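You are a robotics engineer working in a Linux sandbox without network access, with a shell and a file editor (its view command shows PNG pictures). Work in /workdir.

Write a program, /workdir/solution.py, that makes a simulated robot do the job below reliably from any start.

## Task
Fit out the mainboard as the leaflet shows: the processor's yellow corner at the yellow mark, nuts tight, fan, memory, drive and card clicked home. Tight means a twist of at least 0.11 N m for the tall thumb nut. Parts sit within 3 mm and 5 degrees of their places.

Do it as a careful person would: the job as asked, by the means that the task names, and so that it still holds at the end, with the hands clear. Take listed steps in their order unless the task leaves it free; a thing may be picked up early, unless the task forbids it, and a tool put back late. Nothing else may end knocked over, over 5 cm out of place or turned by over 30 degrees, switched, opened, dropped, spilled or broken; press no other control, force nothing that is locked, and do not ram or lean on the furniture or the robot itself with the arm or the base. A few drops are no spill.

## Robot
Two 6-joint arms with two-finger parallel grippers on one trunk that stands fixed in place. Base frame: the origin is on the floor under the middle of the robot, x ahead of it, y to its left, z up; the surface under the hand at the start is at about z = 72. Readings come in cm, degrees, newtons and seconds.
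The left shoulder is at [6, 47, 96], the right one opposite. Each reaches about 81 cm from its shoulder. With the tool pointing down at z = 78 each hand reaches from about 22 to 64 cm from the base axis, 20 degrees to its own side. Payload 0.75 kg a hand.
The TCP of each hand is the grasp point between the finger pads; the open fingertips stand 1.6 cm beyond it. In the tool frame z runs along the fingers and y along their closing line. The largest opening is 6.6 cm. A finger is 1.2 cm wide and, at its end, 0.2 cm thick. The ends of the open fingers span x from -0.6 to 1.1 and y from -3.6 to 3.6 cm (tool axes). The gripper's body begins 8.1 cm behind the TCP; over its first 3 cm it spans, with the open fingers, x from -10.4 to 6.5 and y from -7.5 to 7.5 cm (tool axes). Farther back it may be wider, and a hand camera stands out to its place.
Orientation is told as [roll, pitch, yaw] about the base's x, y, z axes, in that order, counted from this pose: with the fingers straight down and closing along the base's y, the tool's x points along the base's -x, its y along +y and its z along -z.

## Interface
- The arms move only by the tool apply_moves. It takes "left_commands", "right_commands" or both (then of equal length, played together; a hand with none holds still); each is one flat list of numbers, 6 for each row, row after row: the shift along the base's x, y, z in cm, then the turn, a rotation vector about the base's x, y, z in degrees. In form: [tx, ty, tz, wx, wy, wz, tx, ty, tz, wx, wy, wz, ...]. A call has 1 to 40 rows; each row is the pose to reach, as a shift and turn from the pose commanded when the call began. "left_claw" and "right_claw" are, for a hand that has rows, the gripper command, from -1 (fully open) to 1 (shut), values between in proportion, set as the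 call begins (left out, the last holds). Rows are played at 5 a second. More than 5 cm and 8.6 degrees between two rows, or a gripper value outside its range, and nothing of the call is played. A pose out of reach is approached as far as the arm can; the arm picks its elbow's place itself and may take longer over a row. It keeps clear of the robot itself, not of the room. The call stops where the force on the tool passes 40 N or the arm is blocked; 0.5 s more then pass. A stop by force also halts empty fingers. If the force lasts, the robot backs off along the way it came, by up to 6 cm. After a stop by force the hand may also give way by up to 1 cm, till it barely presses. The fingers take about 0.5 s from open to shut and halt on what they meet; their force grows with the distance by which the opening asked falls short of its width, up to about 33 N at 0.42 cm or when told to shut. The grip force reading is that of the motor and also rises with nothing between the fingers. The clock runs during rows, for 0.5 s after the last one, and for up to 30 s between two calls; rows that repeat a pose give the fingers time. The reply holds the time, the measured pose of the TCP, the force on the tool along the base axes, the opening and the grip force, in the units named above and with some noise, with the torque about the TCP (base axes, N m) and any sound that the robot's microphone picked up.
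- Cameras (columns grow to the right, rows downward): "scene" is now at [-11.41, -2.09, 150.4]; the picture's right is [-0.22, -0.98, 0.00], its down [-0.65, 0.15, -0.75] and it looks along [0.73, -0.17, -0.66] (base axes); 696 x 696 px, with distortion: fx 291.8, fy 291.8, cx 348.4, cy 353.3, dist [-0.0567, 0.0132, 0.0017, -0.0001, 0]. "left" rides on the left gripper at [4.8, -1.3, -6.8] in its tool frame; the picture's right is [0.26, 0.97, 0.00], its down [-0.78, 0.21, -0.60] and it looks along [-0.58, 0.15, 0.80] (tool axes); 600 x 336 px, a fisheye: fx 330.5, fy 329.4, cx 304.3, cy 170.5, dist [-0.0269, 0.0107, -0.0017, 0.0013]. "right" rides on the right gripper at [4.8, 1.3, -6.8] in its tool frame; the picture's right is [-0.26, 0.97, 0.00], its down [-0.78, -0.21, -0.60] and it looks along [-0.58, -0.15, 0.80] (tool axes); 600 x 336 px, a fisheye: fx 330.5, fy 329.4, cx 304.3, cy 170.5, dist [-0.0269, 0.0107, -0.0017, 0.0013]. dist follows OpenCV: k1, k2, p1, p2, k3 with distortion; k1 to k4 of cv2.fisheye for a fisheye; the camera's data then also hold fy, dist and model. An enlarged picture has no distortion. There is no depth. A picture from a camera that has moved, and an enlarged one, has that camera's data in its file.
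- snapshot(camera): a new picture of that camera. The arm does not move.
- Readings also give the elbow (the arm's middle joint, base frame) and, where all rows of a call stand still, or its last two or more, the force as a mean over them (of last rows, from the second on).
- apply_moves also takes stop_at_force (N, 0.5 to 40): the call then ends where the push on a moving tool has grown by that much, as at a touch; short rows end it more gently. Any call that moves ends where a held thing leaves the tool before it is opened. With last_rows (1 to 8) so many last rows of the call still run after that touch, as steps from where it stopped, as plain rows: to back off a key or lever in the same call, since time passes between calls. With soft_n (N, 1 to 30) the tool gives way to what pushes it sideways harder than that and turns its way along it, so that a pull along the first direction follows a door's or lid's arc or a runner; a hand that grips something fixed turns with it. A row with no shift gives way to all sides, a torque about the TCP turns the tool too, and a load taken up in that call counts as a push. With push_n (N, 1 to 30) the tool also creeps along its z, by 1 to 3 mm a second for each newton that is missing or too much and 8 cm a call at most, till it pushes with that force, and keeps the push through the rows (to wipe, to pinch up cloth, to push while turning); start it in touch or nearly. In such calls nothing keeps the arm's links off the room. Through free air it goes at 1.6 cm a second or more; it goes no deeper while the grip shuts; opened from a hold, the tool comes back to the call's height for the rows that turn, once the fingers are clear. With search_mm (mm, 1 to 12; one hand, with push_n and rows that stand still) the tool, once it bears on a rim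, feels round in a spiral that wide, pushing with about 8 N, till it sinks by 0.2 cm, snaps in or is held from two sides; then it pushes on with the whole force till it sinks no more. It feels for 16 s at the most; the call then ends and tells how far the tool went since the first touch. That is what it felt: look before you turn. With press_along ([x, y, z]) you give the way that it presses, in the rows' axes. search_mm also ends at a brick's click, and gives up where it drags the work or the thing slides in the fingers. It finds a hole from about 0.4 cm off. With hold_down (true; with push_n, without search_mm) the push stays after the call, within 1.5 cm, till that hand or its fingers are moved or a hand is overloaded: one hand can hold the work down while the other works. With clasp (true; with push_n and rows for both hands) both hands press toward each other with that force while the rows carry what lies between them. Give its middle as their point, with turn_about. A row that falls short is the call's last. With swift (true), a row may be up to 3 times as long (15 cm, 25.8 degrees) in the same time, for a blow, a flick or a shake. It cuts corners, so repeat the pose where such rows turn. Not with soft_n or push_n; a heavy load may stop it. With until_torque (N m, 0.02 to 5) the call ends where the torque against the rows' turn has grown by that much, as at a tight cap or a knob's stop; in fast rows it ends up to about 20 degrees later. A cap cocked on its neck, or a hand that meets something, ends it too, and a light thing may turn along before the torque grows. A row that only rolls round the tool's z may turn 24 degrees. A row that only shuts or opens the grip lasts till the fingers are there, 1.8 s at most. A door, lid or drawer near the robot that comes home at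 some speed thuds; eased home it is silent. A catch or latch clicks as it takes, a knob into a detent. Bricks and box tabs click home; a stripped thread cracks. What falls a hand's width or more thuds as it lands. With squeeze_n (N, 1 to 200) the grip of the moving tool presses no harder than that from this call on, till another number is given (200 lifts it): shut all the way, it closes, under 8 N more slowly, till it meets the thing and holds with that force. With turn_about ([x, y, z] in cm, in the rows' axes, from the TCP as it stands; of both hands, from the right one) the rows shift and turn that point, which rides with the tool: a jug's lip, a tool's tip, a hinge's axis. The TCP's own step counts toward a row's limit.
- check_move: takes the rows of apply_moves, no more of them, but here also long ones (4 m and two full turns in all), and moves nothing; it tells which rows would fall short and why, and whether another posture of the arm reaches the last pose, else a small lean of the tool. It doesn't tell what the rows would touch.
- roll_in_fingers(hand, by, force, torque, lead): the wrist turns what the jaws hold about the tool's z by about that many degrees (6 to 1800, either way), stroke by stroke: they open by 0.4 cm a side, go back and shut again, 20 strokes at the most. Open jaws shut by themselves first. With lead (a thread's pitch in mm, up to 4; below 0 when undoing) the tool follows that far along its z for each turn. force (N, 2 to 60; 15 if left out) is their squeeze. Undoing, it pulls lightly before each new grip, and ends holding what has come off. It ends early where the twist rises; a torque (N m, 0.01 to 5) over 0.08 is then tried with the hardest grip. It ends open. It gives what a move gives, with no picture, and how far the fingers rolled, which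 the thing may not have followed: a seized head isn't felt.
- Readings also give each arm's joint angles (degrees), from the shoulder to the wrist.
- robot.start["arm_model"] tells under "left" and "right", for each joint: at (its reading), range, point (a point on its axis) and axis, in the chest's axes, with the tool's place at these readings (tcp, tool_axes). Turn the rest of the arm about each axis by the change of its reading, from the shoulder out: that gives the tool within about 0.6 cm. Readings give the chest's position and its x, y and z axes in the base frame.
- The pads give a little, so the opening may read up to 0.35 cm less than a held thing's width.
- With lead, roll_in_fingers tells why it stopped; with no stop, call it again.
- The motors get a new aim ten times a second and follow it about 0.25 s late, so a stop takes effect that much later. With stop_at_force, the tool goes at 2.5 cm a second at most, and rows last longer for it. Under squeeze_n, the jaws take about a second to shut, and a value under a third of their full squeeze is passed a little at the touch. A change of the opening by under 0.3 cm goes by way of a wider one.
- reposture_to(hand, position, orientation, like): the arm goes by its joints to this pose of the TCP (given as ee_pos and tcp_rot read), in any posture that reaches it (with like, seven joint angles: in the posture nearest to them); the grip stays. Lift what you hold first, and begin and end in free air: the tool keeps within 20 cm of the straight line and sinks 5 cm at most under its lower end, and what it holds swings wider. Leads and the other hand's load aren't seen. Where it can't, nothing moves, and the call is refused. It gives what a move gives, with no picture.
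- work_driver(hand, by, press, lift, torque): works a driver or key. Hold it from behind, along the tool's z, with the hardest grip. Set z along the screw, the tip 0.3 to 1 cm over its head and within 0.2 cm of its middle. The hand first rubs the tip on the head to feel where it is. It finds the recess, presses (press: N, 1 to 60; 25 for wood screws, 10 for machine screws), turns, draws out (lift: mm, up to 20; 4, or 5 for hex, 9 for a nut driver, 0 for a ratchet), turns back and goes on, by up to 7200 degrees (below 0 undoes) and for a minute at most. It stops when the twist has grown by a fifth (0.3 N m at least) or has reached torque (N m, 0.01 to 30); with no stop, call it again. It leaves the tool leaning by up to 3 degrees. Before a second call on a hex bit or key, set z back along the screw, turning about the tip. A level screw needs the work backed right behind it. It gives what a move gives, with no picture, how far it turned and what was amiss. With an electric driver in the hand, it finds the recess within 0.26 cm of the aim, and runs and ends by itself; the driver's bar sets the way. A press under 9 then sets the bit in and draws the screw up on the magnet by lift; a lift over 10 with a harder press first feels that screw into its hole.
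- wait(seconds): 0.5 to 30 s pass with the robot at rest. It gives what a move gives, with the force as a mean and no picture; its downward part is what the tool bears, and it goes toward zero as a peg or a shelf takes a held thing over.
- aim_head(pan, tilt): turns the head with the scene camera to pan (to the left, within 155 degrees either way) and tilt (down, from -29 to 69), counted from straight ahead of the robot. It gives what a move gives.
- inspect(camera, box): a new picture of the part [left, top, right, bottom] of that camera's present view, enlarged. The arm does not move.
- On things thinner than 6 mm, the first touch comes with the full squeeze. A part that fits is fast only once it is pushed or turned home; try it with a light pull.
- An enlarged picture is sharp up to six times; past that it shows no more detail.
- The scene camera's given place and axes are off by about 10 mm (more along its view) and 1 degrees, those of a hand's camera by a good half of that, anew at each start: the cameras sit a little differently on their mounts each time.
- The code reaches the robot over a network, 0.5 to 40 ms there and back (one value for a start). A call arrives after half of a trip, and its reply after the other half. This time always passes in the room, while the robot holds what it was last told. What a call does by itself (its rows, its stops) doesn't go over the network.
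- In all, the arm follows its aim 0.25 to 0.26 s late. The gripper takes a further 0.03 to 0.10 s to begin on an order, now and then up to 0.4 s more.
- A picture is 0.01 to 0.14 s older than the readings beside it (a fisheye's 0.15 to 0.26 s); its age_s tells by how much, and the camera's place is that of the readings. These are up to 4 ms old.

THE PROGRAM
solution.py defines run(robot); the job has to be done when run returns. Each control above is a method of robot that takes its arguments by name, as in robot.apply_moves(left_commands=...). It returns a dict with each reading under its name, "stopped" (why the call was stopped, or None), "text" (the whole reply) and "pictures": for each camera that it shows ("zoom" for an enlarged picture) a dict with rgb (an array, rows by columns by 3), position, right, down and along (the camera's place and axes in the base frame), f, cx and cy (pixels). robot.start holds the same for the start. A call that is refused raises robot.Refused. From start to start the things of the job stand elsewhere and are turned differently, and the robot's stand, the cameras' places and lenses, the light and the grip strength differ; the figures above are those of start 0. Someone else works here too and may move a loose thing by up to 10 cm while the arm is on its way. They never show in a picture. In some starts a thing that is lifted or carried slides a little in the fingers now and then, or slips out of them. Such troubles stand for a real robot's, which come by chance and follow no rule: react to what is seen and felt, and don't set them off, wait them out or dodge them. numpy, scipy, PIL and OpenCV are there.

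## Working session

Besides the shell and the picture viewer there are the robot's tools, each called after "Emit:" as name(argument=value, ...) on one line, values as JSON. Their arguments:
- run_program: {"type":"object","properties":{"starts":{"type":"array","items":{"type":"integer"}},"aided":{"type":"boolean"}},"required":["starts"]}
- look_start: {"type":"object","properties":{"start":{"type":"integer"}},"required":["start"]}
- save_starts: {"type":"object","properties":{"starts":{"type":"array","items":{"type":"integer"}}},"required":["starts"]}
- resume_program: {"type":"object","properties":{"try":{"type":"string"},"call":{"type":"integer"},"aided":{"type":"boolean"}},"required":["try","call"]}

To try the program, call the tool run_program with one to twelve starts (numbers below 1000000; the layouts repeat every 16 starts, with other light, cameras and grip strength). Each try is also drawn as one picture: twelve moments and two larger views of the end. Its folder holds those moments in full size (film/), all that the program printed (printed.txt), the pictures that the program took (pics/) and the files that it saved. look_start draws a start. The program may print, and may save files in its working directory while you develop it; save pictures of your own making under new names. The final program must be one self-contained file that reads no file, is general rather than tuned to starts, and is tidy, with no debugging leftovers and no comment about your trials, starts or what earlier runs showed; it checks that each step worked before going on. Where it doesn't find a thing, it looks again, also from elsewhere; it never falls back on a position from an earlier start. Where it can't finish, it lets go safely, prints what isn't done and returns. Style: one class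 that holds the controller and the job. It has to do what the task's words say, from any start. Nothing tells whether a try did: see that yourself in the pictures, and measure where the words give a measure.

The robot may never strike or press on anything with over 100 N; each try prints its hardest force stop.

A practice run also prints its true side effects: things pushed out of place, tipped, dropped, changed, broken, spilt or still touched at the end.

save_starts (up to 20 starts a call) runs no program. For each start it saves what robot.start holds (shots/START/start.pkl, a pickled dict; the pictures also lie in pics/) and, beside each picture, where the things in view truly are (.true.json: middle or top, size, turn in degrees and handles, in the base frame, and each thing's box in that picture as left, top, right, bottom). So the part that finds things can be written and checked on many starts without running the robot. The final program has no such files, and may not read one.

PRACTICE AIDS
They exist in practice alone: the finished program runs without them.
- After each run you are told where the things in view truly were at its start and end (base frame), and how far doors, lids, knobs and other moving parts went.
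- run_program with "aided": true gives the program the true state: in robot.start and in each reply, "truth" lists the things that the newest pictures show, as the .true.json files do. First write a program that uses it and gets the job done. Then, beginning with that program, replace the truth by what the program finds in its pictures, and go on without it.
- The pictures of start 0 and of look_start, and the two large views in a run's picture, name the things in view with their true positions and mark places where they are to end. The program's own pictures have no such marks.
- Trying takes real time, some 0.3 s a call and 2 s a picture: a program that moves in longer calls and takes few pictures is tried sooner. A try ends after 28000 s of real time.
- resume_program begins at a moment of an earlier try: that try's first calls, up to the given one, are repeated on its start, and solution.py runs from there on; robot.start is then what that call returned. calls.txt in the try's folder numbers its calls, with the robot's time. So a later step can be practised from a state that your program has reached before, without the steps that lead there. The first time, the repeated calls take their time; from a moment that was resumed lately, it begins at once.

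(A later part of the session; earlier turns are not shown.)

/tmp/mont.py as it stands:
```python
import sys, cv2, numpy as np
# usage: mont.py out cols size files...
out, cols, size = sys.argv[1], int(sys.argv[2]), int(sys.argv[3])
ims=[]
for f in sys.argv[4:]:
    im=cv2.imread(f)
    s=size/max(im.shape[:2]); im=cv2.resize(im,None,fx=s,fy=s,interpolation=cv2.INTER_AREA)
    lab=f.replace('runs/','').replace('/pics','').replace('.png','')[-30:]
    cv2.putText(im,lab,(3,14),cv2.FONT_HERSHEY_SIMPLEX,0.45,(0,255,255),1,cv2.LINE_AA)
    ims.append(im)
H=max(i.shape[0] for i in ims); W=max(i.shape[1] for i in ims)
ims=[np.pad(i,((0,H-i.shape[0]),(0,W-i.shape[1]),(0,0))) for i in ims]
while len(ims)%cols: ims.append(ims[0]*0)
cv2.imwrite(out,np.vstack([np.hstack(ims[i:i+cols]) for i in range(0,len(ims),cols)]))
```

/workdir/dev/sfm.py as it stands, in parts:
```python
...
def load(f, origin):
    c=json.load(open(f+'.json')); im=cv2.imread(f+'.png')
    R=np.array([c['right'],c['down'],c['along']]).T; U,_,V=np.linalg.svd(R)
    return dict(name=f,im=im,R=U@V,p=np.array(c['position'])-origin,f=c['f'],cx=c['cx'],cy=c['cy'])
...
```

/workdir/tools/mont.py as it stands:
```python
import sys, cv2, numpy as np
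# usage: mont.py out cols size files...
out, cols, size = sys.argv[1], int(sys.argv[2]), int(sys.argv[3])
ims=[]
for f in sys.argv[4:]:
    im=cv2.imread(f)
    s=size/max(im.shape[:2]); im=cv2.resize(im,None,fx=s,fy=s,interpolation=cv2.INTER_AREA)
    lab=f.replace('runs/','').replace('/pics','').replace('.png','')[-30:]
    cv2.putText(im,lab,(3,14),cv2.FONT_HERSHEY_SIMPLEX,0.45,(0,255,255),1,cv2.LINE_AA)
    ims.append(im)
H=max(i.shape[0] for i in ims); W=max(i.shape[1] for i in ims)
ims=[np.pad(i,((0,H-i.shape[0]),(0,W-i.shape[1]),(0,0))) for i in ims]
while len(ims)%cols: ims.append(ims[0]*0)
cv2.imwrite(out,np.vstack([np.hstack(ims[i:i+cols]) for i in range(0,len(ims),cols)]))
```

```bash
cd /workdir; python tools/mont.py /tmp/m.png 3 640 runs/043_start49/ov_0860.jpg runs/043_start49/ov_0862.jpg runs/043_start49/ov_0866.jpg runs/043_start49/ov_0870.jpg runs/043_start49/ov_0884.jpg runs/043_start49/ov_0850.jpg; grep -v "learn" runs/043_start32/log.txt | sed -n '/^\[620 /,$p' | cut -c1-200 | grep -v "took over" | head -120; grep -v "learn" runs/043_start49/log.txt | sed -n '/^\[821 /,/^\[837 /p' | cut -c1-200
```

```text
[620 1250s]     follow 1 2 miss [-0.11  0.02 -0.1 ] dq [ 0.02  0.08  0.06  0.13  0.09 -0.09] [-1.  1.  1.  1. -1. -1.] lag [-1.11 -0.26 -0.03  0.02  1.12  0.26  2.38]
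[621 1250s] sight stick True [(0.83, 0.34), (0.83, 0.34)] 995 [ 0.01  0.   -0.01  0.05 -0.05  0.01]
[622 1253s]     follow 1 1 miss [ 0.04  0.06 -0.02] dq [ 0.    0.03 -0.03  0.11 -0.14 -0.15] [-0.6  1.  -0.5 -0.3 -1.   1. ] lag [-1.12 -0.26 -0.03  0.08  1.12  0.26  2.38]
[622 1253s] settled [-0.04 -0.07  0.02 -0.15  0.08 -0.1 ]
[622 1253s] checkpoint lined
[623 1254s] down 1 [-0.07 -0.06 -0.4  -0.24  0.3  -0.08] [5.2, 2.2, 15.0]
[624 1256s] down 8 [-0.02 -0.01 -0.41 -0.1   0.23  0.01] [-8.5, -4.1, 18.9]
[625 1261s] apply_moves ['the right tool went since the first touch: [-0.13, -0.07, -0.28]', 'heard: snap', 'stopped in row 3 (right hand): it sank and bears again, or is held from two sides; the comm
[628 1264s] apply_moves ['heard: pop']
[629 1266s]     follow 1 3 miss [-0.11 -0.08 -0.16] dq [-0.08  0.15  0.06  0.13  0.15 -0.13] [-0.2 -1.  -1.  -0.3  1.   0.3] lag [-1.19 -0.28 -0.03  0.02  1.17  0.27  2.4 ]
[630 1266s] sight stick True [(0.72, 0.26), (0.66, 0.14)] 851 [-0.05  0.34 -0.08 -5.39  0.48 -0.17]
[630 1266s] sits [-0.13  0.37  0.04 -4.92  0.13 -0.14]
[630 1266s] checkpoint stick
[630 1266s] PLAN stick right 1.2 pitch 0 0 skew 0.0 True False
[631 1272s]     follow 0 16 miss [ 0.12 -0.03  0.11] dq [-0.05 -0.07 -0.18 -0.07  0.13 -0.1 ] [-1.  1.  1.  1. -1. -1.] lag [-1.15 -0.2   0.01 -0.04  1.17  0.28  2.42]
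[632 1272s] sight stick False [(0.83, 0.28), (0.88, 0.36)] 744 [-0.08  0.05 -0.04  0.04 -2.29  0.15]
[633 1275s]     follow 1 3 miss [0.12 0.04 0.03] dq [ 0.04 -0.   -0.08 -0.02 -0.15  0.28] [ 1.  1.  1. -1. -1.  1.] lag [-1.15 -0.14  0.02  0.06  1.17  0.29  2.42]
[634 1275s] sight stick False [(0.84, 0.41), (0.84, 0.41)] 1082 [0.08 0.01 0.04 0.18 0.79 0.09]
[635 1278s]     follow 1 3 miss [-0.05 -0.11 -0.02] dq [-0.13  0.04 -0.04 -0.12  0.22  0.19] [-1.  1. -1.  1. -1. -1.] lag [-1.17 -0.13  0.08 -0.04  1.17  0.28  2.42]
[635 1278s] at grasp [ 0.05  0.11  0.02  0.1  -0.21  0.22]
[636 1279s] gap 0.59 32.5
[637 1281s]     follow 1 4 miss [0.18 0.03 0.38] dq [ 0.   -0.65  0.06 -0.01 -0.09 -0.09] [ 0.1 -1.  -1.   0.1  1.  -0.1] lag [-0.87 -0.15  0.08 -0.01  0.96  0.28  2.45]
[638 1281s] sight stick False [(0.62, 0.19), (0.82, 0.31)] 841 [ 0.02  0.   -1.18 -0.68  0.51  0.02]
[639 1287s]     follow 0 18 miss [ 0.07  0.04 -0.06] dq [-0.08  0.24 -0.33  0.21  0.15  0.  ] [-1.  1.  1.  1. -1. -1.] lag [-0.99  0.01 -0.03 -0.08  0.94  0.3   2.43]
[640 1287s] sight stick True [(0.84, 0.3), (0.84, 0.3)] 842 [-0.02 -0.01  0.   -0.23  0.06 -0.01]
[641 1290s]     follow 1 2 miss [-0.07 -0.04 -0.09] dq [-0.02  0.04  0.11  0.02  0.    0.1 ] [-0.1  1.   1.   1.  -1.  -1. ] lag [-1.02 -0.06 -0.04 -0.08  0.94  0.29  2.45]
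[642 1290s] sight stick True [(0.84, 0.32), (0.84, 0.32)] 841 [ 0.01  0.   -0.01  0.06 -0.08 -0.04]
[643 1293s]     follow 1 1 miss [ 0.01 -0.02 -0.01] dq [ 0.01 -0.09  0.2  -0.1  -0.26 -0.02] [-1.   1.  -1.   1.  -0.5 -1. ] lag [-0.98 -0.14 -0.   -0.08  0.94  0.34  2.47]
[643 1293s] settled [-0.02  0.02  0.01  0.02  0.18 -0.07]
[643 1293s] checkpoint lined
[644 1294s] apply_moves ['heard: snap']
[644 1294s] down 1 [-0.02 -0.06 -0.03 -0.09  0.3  -0.05] [-10.9, -4.2, 6.0]
[647 1298s]     follow 1 2 miss [-0.03 -0.02 -0.4 ] dq [-0.02  0.42  0.07  0.01 -0.33 -0.04] [-0.1 -1.  -1.  -0.2  1.   0.4] lag [-1.15 -0.16 -0.    0.07  1.08  0.34  2.5 ]
[648 1298s] sight stick True [(0.84, 0.32), (0.81, 0.3)] 942 [-0.08 -0.08  0.02 -1.02  0.25 -0.01]
[648 1298s] sits [-0.07 -0.01  0.05 -0.93 -0.03  0.05]
[648 1298s] checkpoint drive
[648 1298s] PLAN drive right 0.6 pitch 0 0 skew 0.0 True False
[649 1305s]     follow 0 17 miss [-0.17  0.14  0.11] dq [ 0.2  -0.35  0.31 -0.09  0.15  0.05] [ 1.  1.  1.  1. -1. -1.] lag [-1.01 -0.29  0.03  0.01  1.1   0.33  2.5 ]
[650 1305s] sight drive False [(0.83, 0.54), (0.81, 0.52)] 176 [-0.05 -0.03 -0.2   0.1  -0.28 -2.74]
[651 1307s]     follow 1 3 miss [ 0.07 -0.03 -0.  ] dq [-0.01  0.12 -0.22 -0.05  0.14 -0.01] [-0.2  1.   1.  -1.  -1.   1. ] lag [-1.08 -0.16  0.06 -0.09  1.09  0.34  2.52]
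[652 1307s] sight drive False [(0.78, 0.16), (0.78, 0.16)] 426 [ 0.09 -0.04  0.03 -0.75  0.11  0.93]
[653 1310s]     follow 1 3 miss [-0.14 -0.08 -0.1 ] dq [-0.25  0.09  0.14  0.28 -0.04 -0.27] [ 1.  1.  1. -1. -1.  1.] lag [-1.12 -0.22 -0.05 -0.07  1.09  0.34  2.5 ]
[653 1310s] at grasp [ 0.14  0.08  0.11 -0.2  -0.16  0.19]
[654 1311s] gap 0.7 32.9
[655 1313s]     follow 1 4 miss [0.26 0.06 0.23] dq [ 0.1  -0.2  -0.27  0.15  0.07 -0.13] [-0.1 -1.  -1.   0.5  1.  -0.7] lag [-1.03 -0.1  -0.05 -0.1   1.03  0.28  2.52]
[656 1313s] sight drive False [(0.74, 0.09), (0.74, 0.09)] 408 [ 0.03 -0.02  0.04 -0.11 -0.63 -0.75]
[657 1318s]     follow 0 15 miss [ 0.12 -0.03 -0.  ] dq [-0.17 -0.03  0.06  0.12 -0.31 -0.36] [-1.  1.  1.  1. -1. -1.] lag [-1.02 -0.12 -0.1   0.01  1.03  0.28  2.53]
[658 1318s] sight drive True [(0.73, 0.08), (0.73, 0.08)] 368 [-0.01  0.   -0.02  0.07  0.19  0.21]
[659 1321s]     follow 1 2 miss [-0.02  0.05  0.04] dq [ 0.05 -0.12  0.14  0.04 -0.2   0.1 ] [ 1.  1.  1. -1. -1.  1.] lag [-0.95 -0.2  -0.13  0.13  1.04  0.27  2.54]
[660 1321s] sight drive True [(0.67, 0.08), (0.67, 0.08)] 408 [-0.    0.    0.01 -0.01  0.1  -0.31]
[661 1323s]     follow 1 1 miss [-0.06 -0.01  0.  ] dq [ 0.14 -0.09  0.16 -0.3  -0.09  0.02] [-1.   1.   1.   0.1 -1.  -1. ] lag [-0.92 -0.26 -0.12  0.17  1.05  0.27  2.54]
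[661 1323s] settled [ 0.05  0.02 -0.    0.18  0.14 -0.32]
[661 1323s] checkpoint lined
[662 1325s] down 1 [-0.06  0.03  0.02  0.06  0.19 -0.13] [0.0, 0.7, 6.6]
[663 1327s] apply_moves ['heard: snap']
[663 1327s] down 8 [ 0.05  0.01  0.06  0.02 -0.04 -0.02] [-4.5, -3.6, -1.4]
[666 1331s]     follow 1 4 miss [ 0.   -0.03 -0.04] dq [-0.02  0.17 -0.21 -0.05  0.3  -0.03] [ 0.1 -1.  -1.   0.5  1.  -0.7] lag [-0.99 -0.18 -0.12  0.05  1.09  0.23  2.54]
[667 1331s] sight drive True [(0.76, 0.37), (0.76, 0.37)] 488 [ 0.01 -0.01  0.01 -0.12  0.66  0.63]
[667 1331s] sits [ 0.02 -0.04 -0.08 -0.2   0.51  0.79]
[667 1331s] checkpoint card
[667 1331s] PLAN card right 0.4 pitch 0 0 skew 0.0 True False
[668 1336s]     follow 0 10 miss [-0.19  0.01 -0.28] dq [ 0.07  0.17  0.28 -0.11 -0.05  0.04] [-1.  1. -1.  1.  1. -1.] lag [-1.04 -0.26 -0.09  0.06  1.08  0.24  2.56]
[669 1336s] sight card False [(0.92, 0.35), (0.92, 0.3)] 663 [-0.2   0.02 -0.07  1.32  0.82 -1.03]
[670 1338s]     follow 1 3 miss [-0.02  0.01 -0.05] dq [ 0.11 -0.07  0.24 -0.24 -0.3  -0.06] [-1.  1. -1.  1. -1. -1.] lag [-1.   -0.38  0.05  0.22  1.09  0.26  2.6 ]
[671 1338s] sight card False [(0.91, 0.27), (0.92, 0.3)] 915 [ 0.13 -0.17 -0.08 -1.   -1.02  0.11]
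[672 1342s]     follow 1 5 miss [ 0.1  -0.06 -0.01] dq [-0.04  0.19 -0.34 -0.11  0.2   0.23] [ 1.  1.  1. -1. -1.  1.] lag [-1.08 -0.23  0.1   0.13  1.08  0.31  2.61]
[672 1342s] at grasp [-0.1   0.05  0.01  0.1  -0.05  0.2 ]
[673 1343s] gap 1.51 33.1
[674 1345s] apply_moves ['stopped in row 9 (right hand): the held thing left the tool; the commanded pose is now the measured one']
[675 1346s] MISHAP stopped in row 9 (right hand): the held thing left the tool; the commanded pose is now the measured one
[682 1352s] search card [ -3.  -29.    1.2] 1 0.09
[682 1352s] search card [ -3.  -29.    1.2] 2 0.25
[682 1352s] found [  3.45 -24.45   2.79] [  1.54 -90.55   0.49]
[682 1352s] PLAN card left inf pitch -30 0 skew 0.0 True False
[682 1352s] MISHAP no hand can get at the card
[688 1361s] check card 0.24
[688 1361s] PLAN card left inf pitch -30 0 skew 0.0 True False
[688 1361s] MISHAP no hand can get at the card
[694 1364s] check card 0.24
[694 1364s] PLAN card left inf pitch -30 0 skew 0.0 True False
[694 1364s] MISHAP no hand can get at the card
[700 1367s] check card 0.25
[700 1367s] PLAN card left inf pitch -30 0 skew 0.0 True False
[700 1367s] MISHAP no hand can get at the card
[700 1367s] Traceback (most recent call last):
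  File "fitter", line 922, in install
  File "fitter", line 910, in advance
RuntimeError: no hand can get at the card

During handling of the above exception, another exception occurred:

Traceback (most recent call last):
  File "fitter", line 966, in run
  File "fitter", line 949, in fit_out
  File "fitter", line 929, in install
AssertionError

[704 1370s] wall 07:05:35
[821 1584s] SLID [ 0.12 -0.1  -0.    0.   -0.    0.25] [ 0.7   0.59  0.    0.    0.   -0.64]
[821 1584s] sight fan True [(0.92, 0.23), (0.92, 0.23)] 948 [ 0.   -0.   -0.   -0.07 -0.05  0.05]
[822 1588s]     follow 1 2 miss [ 0.27 -0.11  0.64] dq [-0.06 -0.21 -0.71 -0.27  0.28  0.49] [-0.9  1.   1.   1.  -1.  -1. ] lag [-1.5  -0.07  0.2  -0.26  1.36  0.4   0.94]
[823 1589s]     follow 1 1 miss [ 0.02 -0.04 -0.19] dq [-0.04  0.36 -0.3   0.23  0.01 -0.11] [ 0.6  1.   1.   1.  -1.  -1. ] lag [-1.7   0.1   0.06 -0.27  1.34  0.4   0.9 ]
[824 1589s] sight fan True [(0.92, 0.2), (0.92, 0.2)] 948 [-0.    0.    0.   -0.    0.05 -0.01]
[825 1592s]     follow 1 1 miss [-0.01  0.11 -0.14] dq [-0.08 -0.03  0.32  0.14 -0.1  -0.38] [ 0.9  1.   1.  -1.  -1.  -1. ] lag [-1.69 -0.02  0.   -0.23  1.34  0.4   0.88]
[826 1594s]     follow 1 2 miss [0.06 0.01 0.11] dq [-0.06 -0.11  0.07  0.14 -0.08 -0.26] [ 0.8 -1.  -1.  -1.   1.   1. ] lag [-1.64 -0.05 -0.04 -0.2   1.3   0.42  0.88]
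[827 1596s]     follow 1 2 miss [ 0.03  0.14 -0.24] dq [-0.08  0.01  0.41  0.04 -0.28 -0.28] [ 0.7  1.   0.5  1.  -1.  -1. ] lag [-1.65 -0.05 -0.05 -0.14  1.29  0.42  0.87]
[828 1598s]     follow 1 2 miss [-0.03  0.03 -0.14] dq [ 0.08  0.08 -0.   -0.37  0.    0.34] [ 0.8 -1.  -1.  -1.   1.   1. ] lag [-1.67 -0.05  0.04 -0.13  1.31  0.42  0.89]
[829 1600s]     follow 1 1 miss [-0.16  0.   -0.06] dq [ 0.08 -0.09  0.25  0.03  0.05  0.02] [-0.8  1.   1.   1.  -1.  -1. ] lag [-1.65 -0.11  0.03 -0.15  1.32  0.39  0.89]
[830 1602s]     follow 1 1 miss [-0.03  0.06 -0.56] dq [-0.    0.48  0.04  0.03 -0.25 -0.16] [-0.9 -1.  -1.  -1.   1.   1. ] lag [-1.76 -0.12  0.03 -0.09  1.4   0.39  0.89]
[831 1603s]     follow 1 1 miss [ 0.05 -0.04  0.02] dq [ 0.    0.25 -0.57 -0.17  0.32  0.22] [ 0.   1.   0.8  1.  -1.  -1. ] lag [-1.81 -0.12  0.06 -0.15  1.37  0.39  0.9 ]
[831 1603s] settled [-0.05  0.04 -0.02 -0.05 -0.02  0.02]
[831 1603s] checkpoint lined
[832 1605s] down 1 [-0.12 -0.03 -0.01  0.37  0.16 -0.28] [4.1, -2.5, 4.2]
[833 1607s] apply_moves ['heard: snap']
[833 1607s] down 8 [-0.02 -0.04  0.07  0.1   0.05 -0.02] [8.0, -7.6, 4.2]
[834 1608s] apply_moves ['heard: pop']
[836 1611s]     follow 1 3 miss [0.09 0.02 0.41] dq [ 0.01 -0.59  0.41 -0.24 -0.25  0.39] [ 0.1 -1.  -1.  -1.   1.   1. ] lag [-1.74 -0.17  0.09 -0.12  1.33  0.41  0.9 ]
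[837 1611s] sight fan True [(0.94, 0.26), (0.94, 0.26)] 950 [-0.14  0.12 -0.22  0.63  1.58  0.  ]
```

View /tmp/m.png

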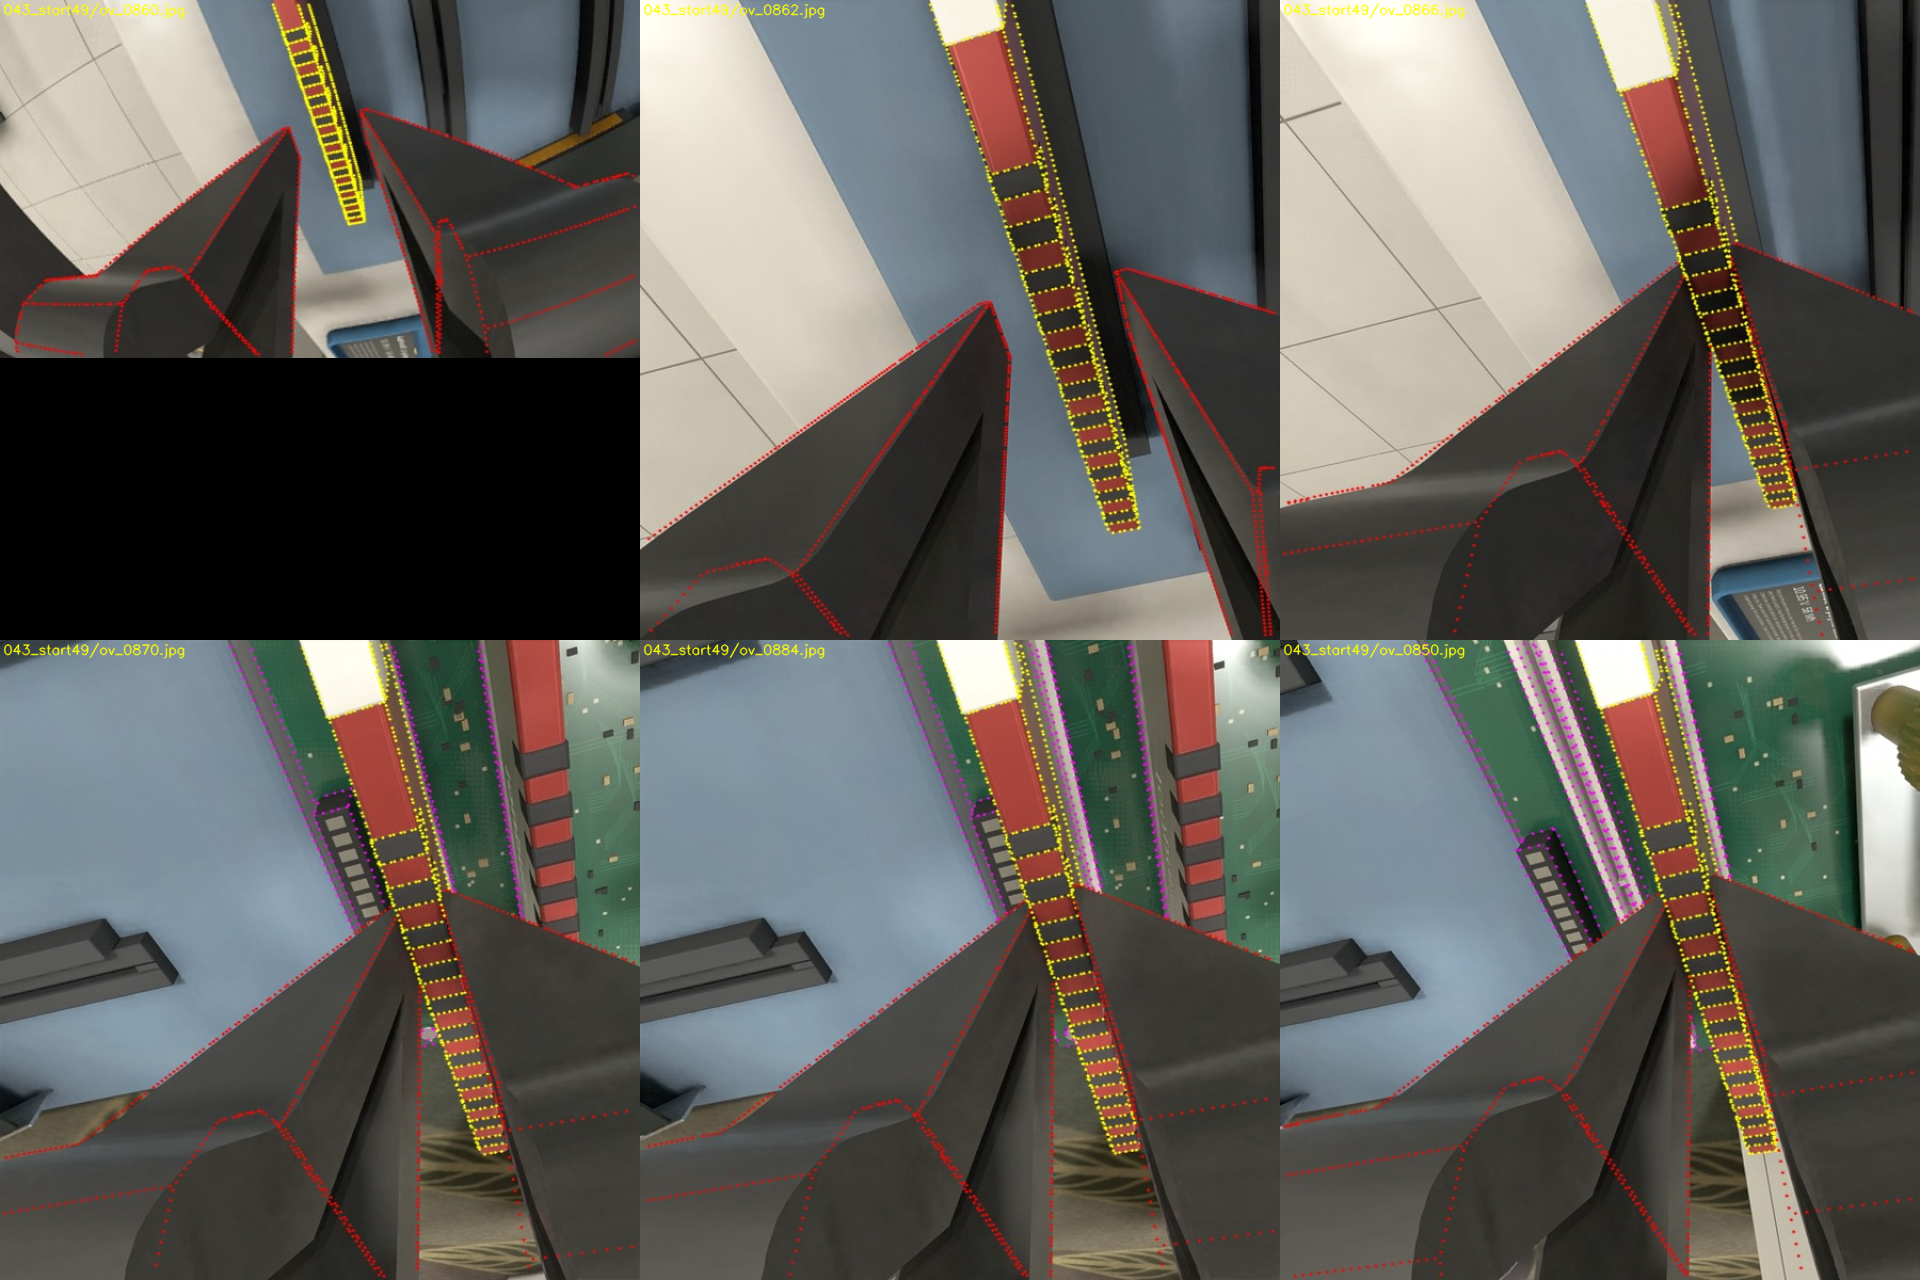

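```bash
cd /workdir; python - <<'E'
import pickle
L=pickle.load(open('/workdir/runs/043_start32/log.pkl','rb'))
for n in range(622,630): print(n, L[n-1][0], {k:(v if 'commands' not in k else [round(x,2) for x in v[-6:]]) for k,v in L[n-1][1].items() if k not in ('like','press_along')}); print('   ', {k[6:]:v for k,v in L[n-1][2].items() if k.startswith('right') and 'elbow' not in k and 'allow' not in k}, L[n-1][2]['stopped'])
E
grep "took over" runs/043_start32/log.txt | sed -n '/^\[626/p'; cat runs/043_start32/printed.txt; sed -n '/def judge/,$p' src/d_vision.py; sed -n '/def lower_along/,/^def /p;/def height_map/,/^def height_at/p' src/*.py
```

```text
622 apply_moves {'right_commands': [0.1, 0.01, -0.58, 0.04, -0.05, -0.12], 'right_claw': 1.0}
    {'ee_pos': [52.37, -25.0, 80.01], 'tcp_rot': [-1.1, 0.7, 1.8], 'force': [-0.6, 0.2, -1.3], 'wrist_torque': [0.1, -0.3, 0.0], 'finger_gap': 0.57, 'grip_force': 33.5, 'joint angles': [25.7, 43.6, 0.0, 73.5, -0.8, 64.0, 24.1]} None
623 apply_moves {'right_commands': [-0.36, -0.19, -2.1, -0.54, 1.11, -0.16], 'right_claw': 1.0}
    {'ee_pos': [52.38, -25.01, 79.58], 'tcp_rot': [-1.0, 0.4, 1.9], 'force': [5.2, 2.2, 15.0], 'mean force': [4.29, 2.36, 15.3], 'wrist_torque': [-0.24, 0.36, 0.02], 'finger_gap': 0.57, 'grip_force': 33.4, 'joint angles': [25.7, 43.9, 0.0, 73.9, -0.8, 63.1, 24.1]} None
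624 apply_moves {'right_commands': [-0.37, -0.14, -0.89, -0.21, 0.76, 0.25], 'right_claw': 1.0}
    {'ee_pos': [52.38, -25.01, 79.58], 'tcp_rot': [-0.9, 0.2, 1.9], 'force': [-8.5, -4.1, 18.9], 'mean force': [-6.55, -3.22, 18.5], 'wrist_torque': [0.09, -0.03, -0.05], 'finger_gap': 0.57, 'grip_force': 33.2, 'joint angles': [25.7, 43.7, 0.0, 74.2, -0.8, 62.7, 24.1]} None
625 apply_moves {'push_n': 10, 'search_mm': 4, 'right_commands': [0.0, 0.0, 0.0, 0.0, 0.0, 0.0], 'right_claw': 1.0}
    {'ee_pos': [52.24, -25.05, 79.29], 'tcp_rot': [-0.8, 0.4, 1.9], 'force': [1.7, 1.6, 1.0], 'mean force': [-0.18, 0.28, 11.23], 'wrist_torque': [0.0, -0.19, 0.02], 'finger_gap': 0.57, 'grip_force': 33.1, 'joint angles': [25.6, 43.7, 0.0, 74.7, -0.6, 62.3, 23.9]} stopped in row 3 (right hand): it sank and bears again, or is held from two sides; the commanded pose is now the measured one
626 reposture_to {'hand': 'right', 'position': [52.80987736805282, -24.820770843639853, 80.76630976015886], 'orientation': [-0.08653754417404674, -1.207062200613626, 1.855757979657552]}
    {'ee_pos': [52.23, -25.05, 79.29], 'tcp_rot': [-0.8, 0.4, 1.9], 'force': [1.3, 0.5, -2.3], 'wrist_torque': [0.01, 0.2, -0.02], 'finger_gap': 0.57, 'grip_force': 33.1, 'joint angles': [25.6, 43.7, 0.0, 74.7, -0.6, 62.3, 23.9]} None
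627 apply_moves {'right_commands': [-0.01, 0.0, -0.0, -0.01, 0.02, 0.0], 'right_claw': 1.0}
    {'ee_pos': [52.23, -25.05, 79.29], 'tcp_rot': [-0.8, 0.4, 1.9], 'force': [2.0, 1.1, -1.7], 'wrist_torque': [0.01, 0.15, 0.01], 'finger_gap': 0.57, 'grip_force': 33.1, 'joint angles': [25.6, 43.7, 0.0, 74.7, -0.6, 62.3, 24.0]} None
628 apply_moves {'squeeze_n': 200, 'right_commands': [0.0, 0.0, 0.0, 0.0, 0.0, 0.0], 'right_claw': 0.4242424242424242}
    {'ee_pos': [52.25, -25.07, 79.3], 'tcp_rot': [-0.9, 0.3, 2.0], 'force': [0.6, 0.4, -2.0], 'mean force': [1.62, 0.2, -1.54], 'wrist_torque': [0.06, -0.08, 0.0], 'finger_gap': 1.9, 'grip_force': 0.0, 'joint angles': [25.6, 43.7, 0.0, 74.7, -0.7, 62.3, 24.0]} None
629 apply_moves {'right_commands': [-0.05, -0.09, 2.34, -0.12, -0.03, -0.13], 'right_claw': 0.4242424242424242}
    {'ee_pos': [52.16, -25.18, 81.5], 'tcp_rot': [-1.0, 0.7, 1.8], 'force': [2.2, 2.0, -2.1], 'wrist_torque': [-0.13, 0.13, 0.0], 'finger_gap': 1.9, 'grip_force': 0.1, 'joint angles': [25.5, 41.6, 0.0, 74.0, -0.6, 65.4, 23.9]} None
[626 1262s] took over [ 0.   -0.01  0.01  0.    0.01  0.  ]
Fitting the processor: the processor doesn't go home
Fitting the processor: the processor doesn't go home
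Fitting the processor: the processor doesn't go home
Fitting the card: stopped in row 9 (right hand): the held thing left the tool; the commanded pose is now the measured one
Fitting the card: no hand can get at the card
Fitting the card: no hand can get at the card
Fitting the card: no hand can get at the card
Fitting the card: no hand can get at the card
Giving up: 
Not fitted: card
def judge(view, form, guess, narrow, wide, others):
    """Fits a shape near a guess, within the narrow covariance unless the wide one does much better, and scores its looks."""
    finds = [fit(view, form, guess, cov, others) for cov in (narrow, wide)]
    for found in finds:
        look = pattern(view, form, found.pose, form.grain / 2, others, 150)
        found.fit, found.score = found.score, found.support * resemblance(view, look, project(view, look.points)[None])[0] if look else 0
    finds[0].rival = finds[1].rival = [(round(float(f.support), 2), round(float(f.score), 2)) for f in finds]  #DEV
    return finds[int(finds[1].fit > 1.08 * finds[0].fit)]


def search(view, form, turns, period, middle, reach, others=()):
    """Looks all over a square for a shape in any of the turns and at any yaw, at about the height of the square's middle."""
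    centre, radius, cell = form.centre, form.radius, form.grain
    steps = np.arange(-reach, reach, 1.3 * cell)
    spots = middle + np.stack(np.meshgrid(steps, steps, 0), -1).reshape(-1, 3)
    spots = spots[in_picture(view, project(view, spots))]
    pixels = project(view, spots)
    slopes = np.stack([project(view, spots + axis) - pixels for axis in (X, Y, Z)], 1)
    poses, values, bare = [], [], painted(view, others)
    for turn in turns if len(spots) else []:
        for yaw in np.linspace(0, period, int(period * DEG * radius / cell / 2.2) + 1, endpoint=False):
            T = pose(turn=yaw * Z) @ pose(turn=turn)
            T[:3, 3] = -(place(T, centre) * [1, 1, 0] + place(T, form.corners).min(0) * Z)
            look = pattern(view, form, shifted(T, middle), cell)
            if look:
                poses.append(T)
                values.append(resemblance(bare, look, (pixels[:, None] + (look.points - middle) @ slopes).astype('f')))
    values, best = np.array(values), Record(score=0)
        if best.score > (0.28 if tried < 4 else 0.22) or values.max(initial=0) < 0.2:
            break
        t, s = np.unravel_index(values.argmax(), values.shape)
        alike = np.array([np.linalg.norm(step_to(T, poses[t])[3:]) < 25 for T in poses])
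        values[np.ix_(alike, np.linalg.norm(spots - spots[s], axis=1) < 0.4 * radius)] = 0
        level, tilted = (spread(1.5 * cell, (tilt, tilt, 5)) for tilt in (0.3, 9))
        best = max(best, judge(view, form, shifted(poses[t], spots[s]), level, tilted, others), key=lambda found: found.score)
        best.tried = getattr(best, 'tried', tried)  #DEV
    return best
def height_map(things):
    """The heights of things (shape, pose) over the table, in cells of a millimetre."""
    heights = np.zeros((1200, 600), np.float32)
    for corners in sorted((place(T, c) for form, T in things for c in form.solids), key=lambda c: c[:, 2].max()):
        outline = cv2.convexHull((corners[:, :2] * 10 + (300, 600)).round().astype(np.int32))
        cv2.fillConvexPoly(heights, outline, float(corners[:, 2].max()))
    return heights


def height_at(heights, points):
def lower_along(form, T, ray, heights):
    """T moved along a ray to the nearest place where the shape rests on the heights."""
    corners = place(T, form.corners)
    low, high = corners.min(0), corners.max(0)
    eye = (low + high) / 2 - 500 * Z
    rays = np.stack(np.meshgrid(*(np.arange(a, b, 0.15) for a, b in zip(low[:2], high[:2])), low[2]), -1).reshape(-1, 3) - eye
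    depth = cast(form, place(inv(T), eye), rays @ T[:3, :3]).depth
    under = eye + (rays * depth.clip(0, 9)[:, None])[np.isfinite(depth)]
    moves = np.arange(low[2] - 12, low[2] + 0.3, 0.03)[:, None] * ray / -ray[2]
    points = under + moves[:, None]
    free = np.percentile(points[..., 2] - height_at(heights, points), 1, axis=1) > 0
    return shifted(T, min(moves[:-1][free[:-1] & ~free[1:]], key=np.linalg.norm, default=np.zeros(3)))

# ---------------------------------------------------------------- the kit (cm; colours are RGB and 1 if matt, 0 if shiny)

GREEN, BLUE, BLACK, GREY = (35, 100, 65, 1), (85, 115, 150, 1), (35, 35, 35, 1), (85, 85, 85, 1)
WHITE, YELLOW, RED, METAL = (215, 212, 205, 1), (230, 175, 25, 1), (150, 35, 35, 1), (170, 170, 170, 0)
BRASS, NAVY, ORANGE, AZURE = (185, 160, 55, 1), (25, 55, 150, 1), (225, 145, 30, 1), (45, 115, 205, 1)
SCARLET, SLATE, ALLOY = (190, 50, 25, 1), (62, 62, 72, 1), (175, 175, 178, 1)

TABLE, KIT_TOP, BOARD_TOP = 72, 1.2, 3.2
SOCKET, STUDS, CARD_SLOT, DRIVE_PORT = (2.6, 1.4), (3, 3.9), (-6.8, 3), (-8, -6)
MEMORY_SLOTS = (1.6, -6.8), (1.6, -9.2)
PEDESTAL, DRIVE_HOLDER, CARD_HOLDER = (-3.3, 19), (-7.8, -35), (4.25, -24.55)
STICK_HOLDERS = (-10.3, -23.5), (-5.3, -23.5)
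CUPS = [(-10.8, 20 + 4.2 * k) for k in range(4)]
HOLDERS = np.array([*CUPS, *STICK_HOLDERS, DRIVE_HOLDER, CARD_HOLDER])
REGIONS = [np.array([-3, y, KIT_TOP]) for y in (0, 29, -29)]
TIP, OPEN = np.array([.36, 0, 1.5]), 6.6


def slot(half_length, half_width, height, lip, groove, colour):
```

```bash
cd /workdir; python - <<'E'
import pickle
L=pickle.load(open('/workdir/runs/043_start32/log.pkl','rb'))
for n in (621,630,642,648,682,700):
    print(n, L[n-1][0], [(t['name'][:14], t['centre'], t.get('yaw'), t.get('size')) for t in L[n-1][2].get('truth',[]) if 'stick' in t['name'] or 'mainboard' == t['name'][-9:] or 'card' in t['name']])
print([t for t in L[647][2]['truth'] if 'stick' in t['name']])
E
python tools/mont.py /tmp/m.png 3 640 runs/043_start32/ov_0621.jpg runs/043_start32/ov_0630.jpg runs/043_start32/ov_0648.jpg; ls runs/043_start32/film
```

```text
621 inspect [('red memory sti', [39.9, -41.5, 75.0], 180.0, [0.7, 13.3, 3.6]), ('red memory sti', [51.8, -24.9, 78.5], -90.0, [0.7, 13.3, 3.6]), ('graphics card', [53.8, -42.0, 76.7], -90.0, [15.0, 1.8, 7.0]), ('test mainboard', [50.3, -18.0, 75.6], -90.0, [24.5, 20.5, 4.8])]
630 inspect [('red memory sti', [39.9, -41.5, 75.0], 180.0, [0.7, 13.3, 3.6]), ('red memory sti', [51.9, -24.5, 77.2], -90.0, [0.7, 13.3, 3.6]), ('graphics card', [53.8, -42.0, 76.7], -90.0, [15.0, 1.8, 7.0]), ('test mainboard', [50.3, -18.0, 75.6], -90.0, [24.5, 20.5, 4.8])]
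642 inspect [('red memory sti', [51.9, -27.3, 78.5], -90.0, [0.7, 13.3, 3.6]), ('red memory sti', [51.9, -24.5, 77.2], -90.0, [0.7, 13.3, 3.6]), ('graphics card', [53.8, -42.0, 76.7], -90.0, [15.0, 1.8, 7.0]), ('test mainboard', [50.3, -18.0, 75.6], -90.0, [24.5, 20.5, 4.8])]
648 inspect [('red memory sti', [51.9, -27.2, 77.2], -90.0, [0.7, 13.3, 3.6]), ('red memory sti', [51.9, -24.5, 77.2], -90.0, [0.7, 13.3, 3.6]), ('graphics card', [53.8, -42.0, 76.7], -90.0, [15.0, 1.8, 7.0]), ('test mainboard', [50.3, -18.0, 75.6], -90.0, [24.5, 20.5, 4.8])]
682 inspect [('red memory sti', [51.9, -27.2, 77.2], -90.0, [0.7, 13.3, 3.6]), ('red memory sti', [51.9, -24.5, 77.2], -90.0, [0.7, 13.3, 3.6]), ('graphics card', [50.3, -42.0, 74.0], -89.0, [15.0, 1.8, 7.0])]
700 inspect [('red memory sti', [51.9, -27.2, 77.2], -90.0, [0.7, 13.3, 3.6]), ('red memory sti', [51.9, -24.5, 77.2], -90.0, [0.7, 13.3, 3.6]), ('graphics card', [50.3, -42.0, 74.0], -89.0, [15.0, 1.8, 7.0])]
[{'name': 'red memory stick', 'centre': [51.9, -27.2, 77.2], 'size': [0.7, 13.3, 3.6], 'yaw': -90.0, 'tilt': 0, 'foot_top_z': [75.4, 79.0]}, {'name': 'red memory stick', 'centre': [51.9, -24.5, 77.2], 'size': [0.7, 13.3, 3.6], 'yaw': -90.0, 'tilt': 11, 'foot_top_z': [75.3, 79.0]}]
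00_0s.png
01_43s.png
02_84s.png
03_158s.png
04_229s.png
05_325s.png
06_452s.png
07_622s.png
08_811s.png
09_999s.png
10_1172s.png
11_1370s.png
```

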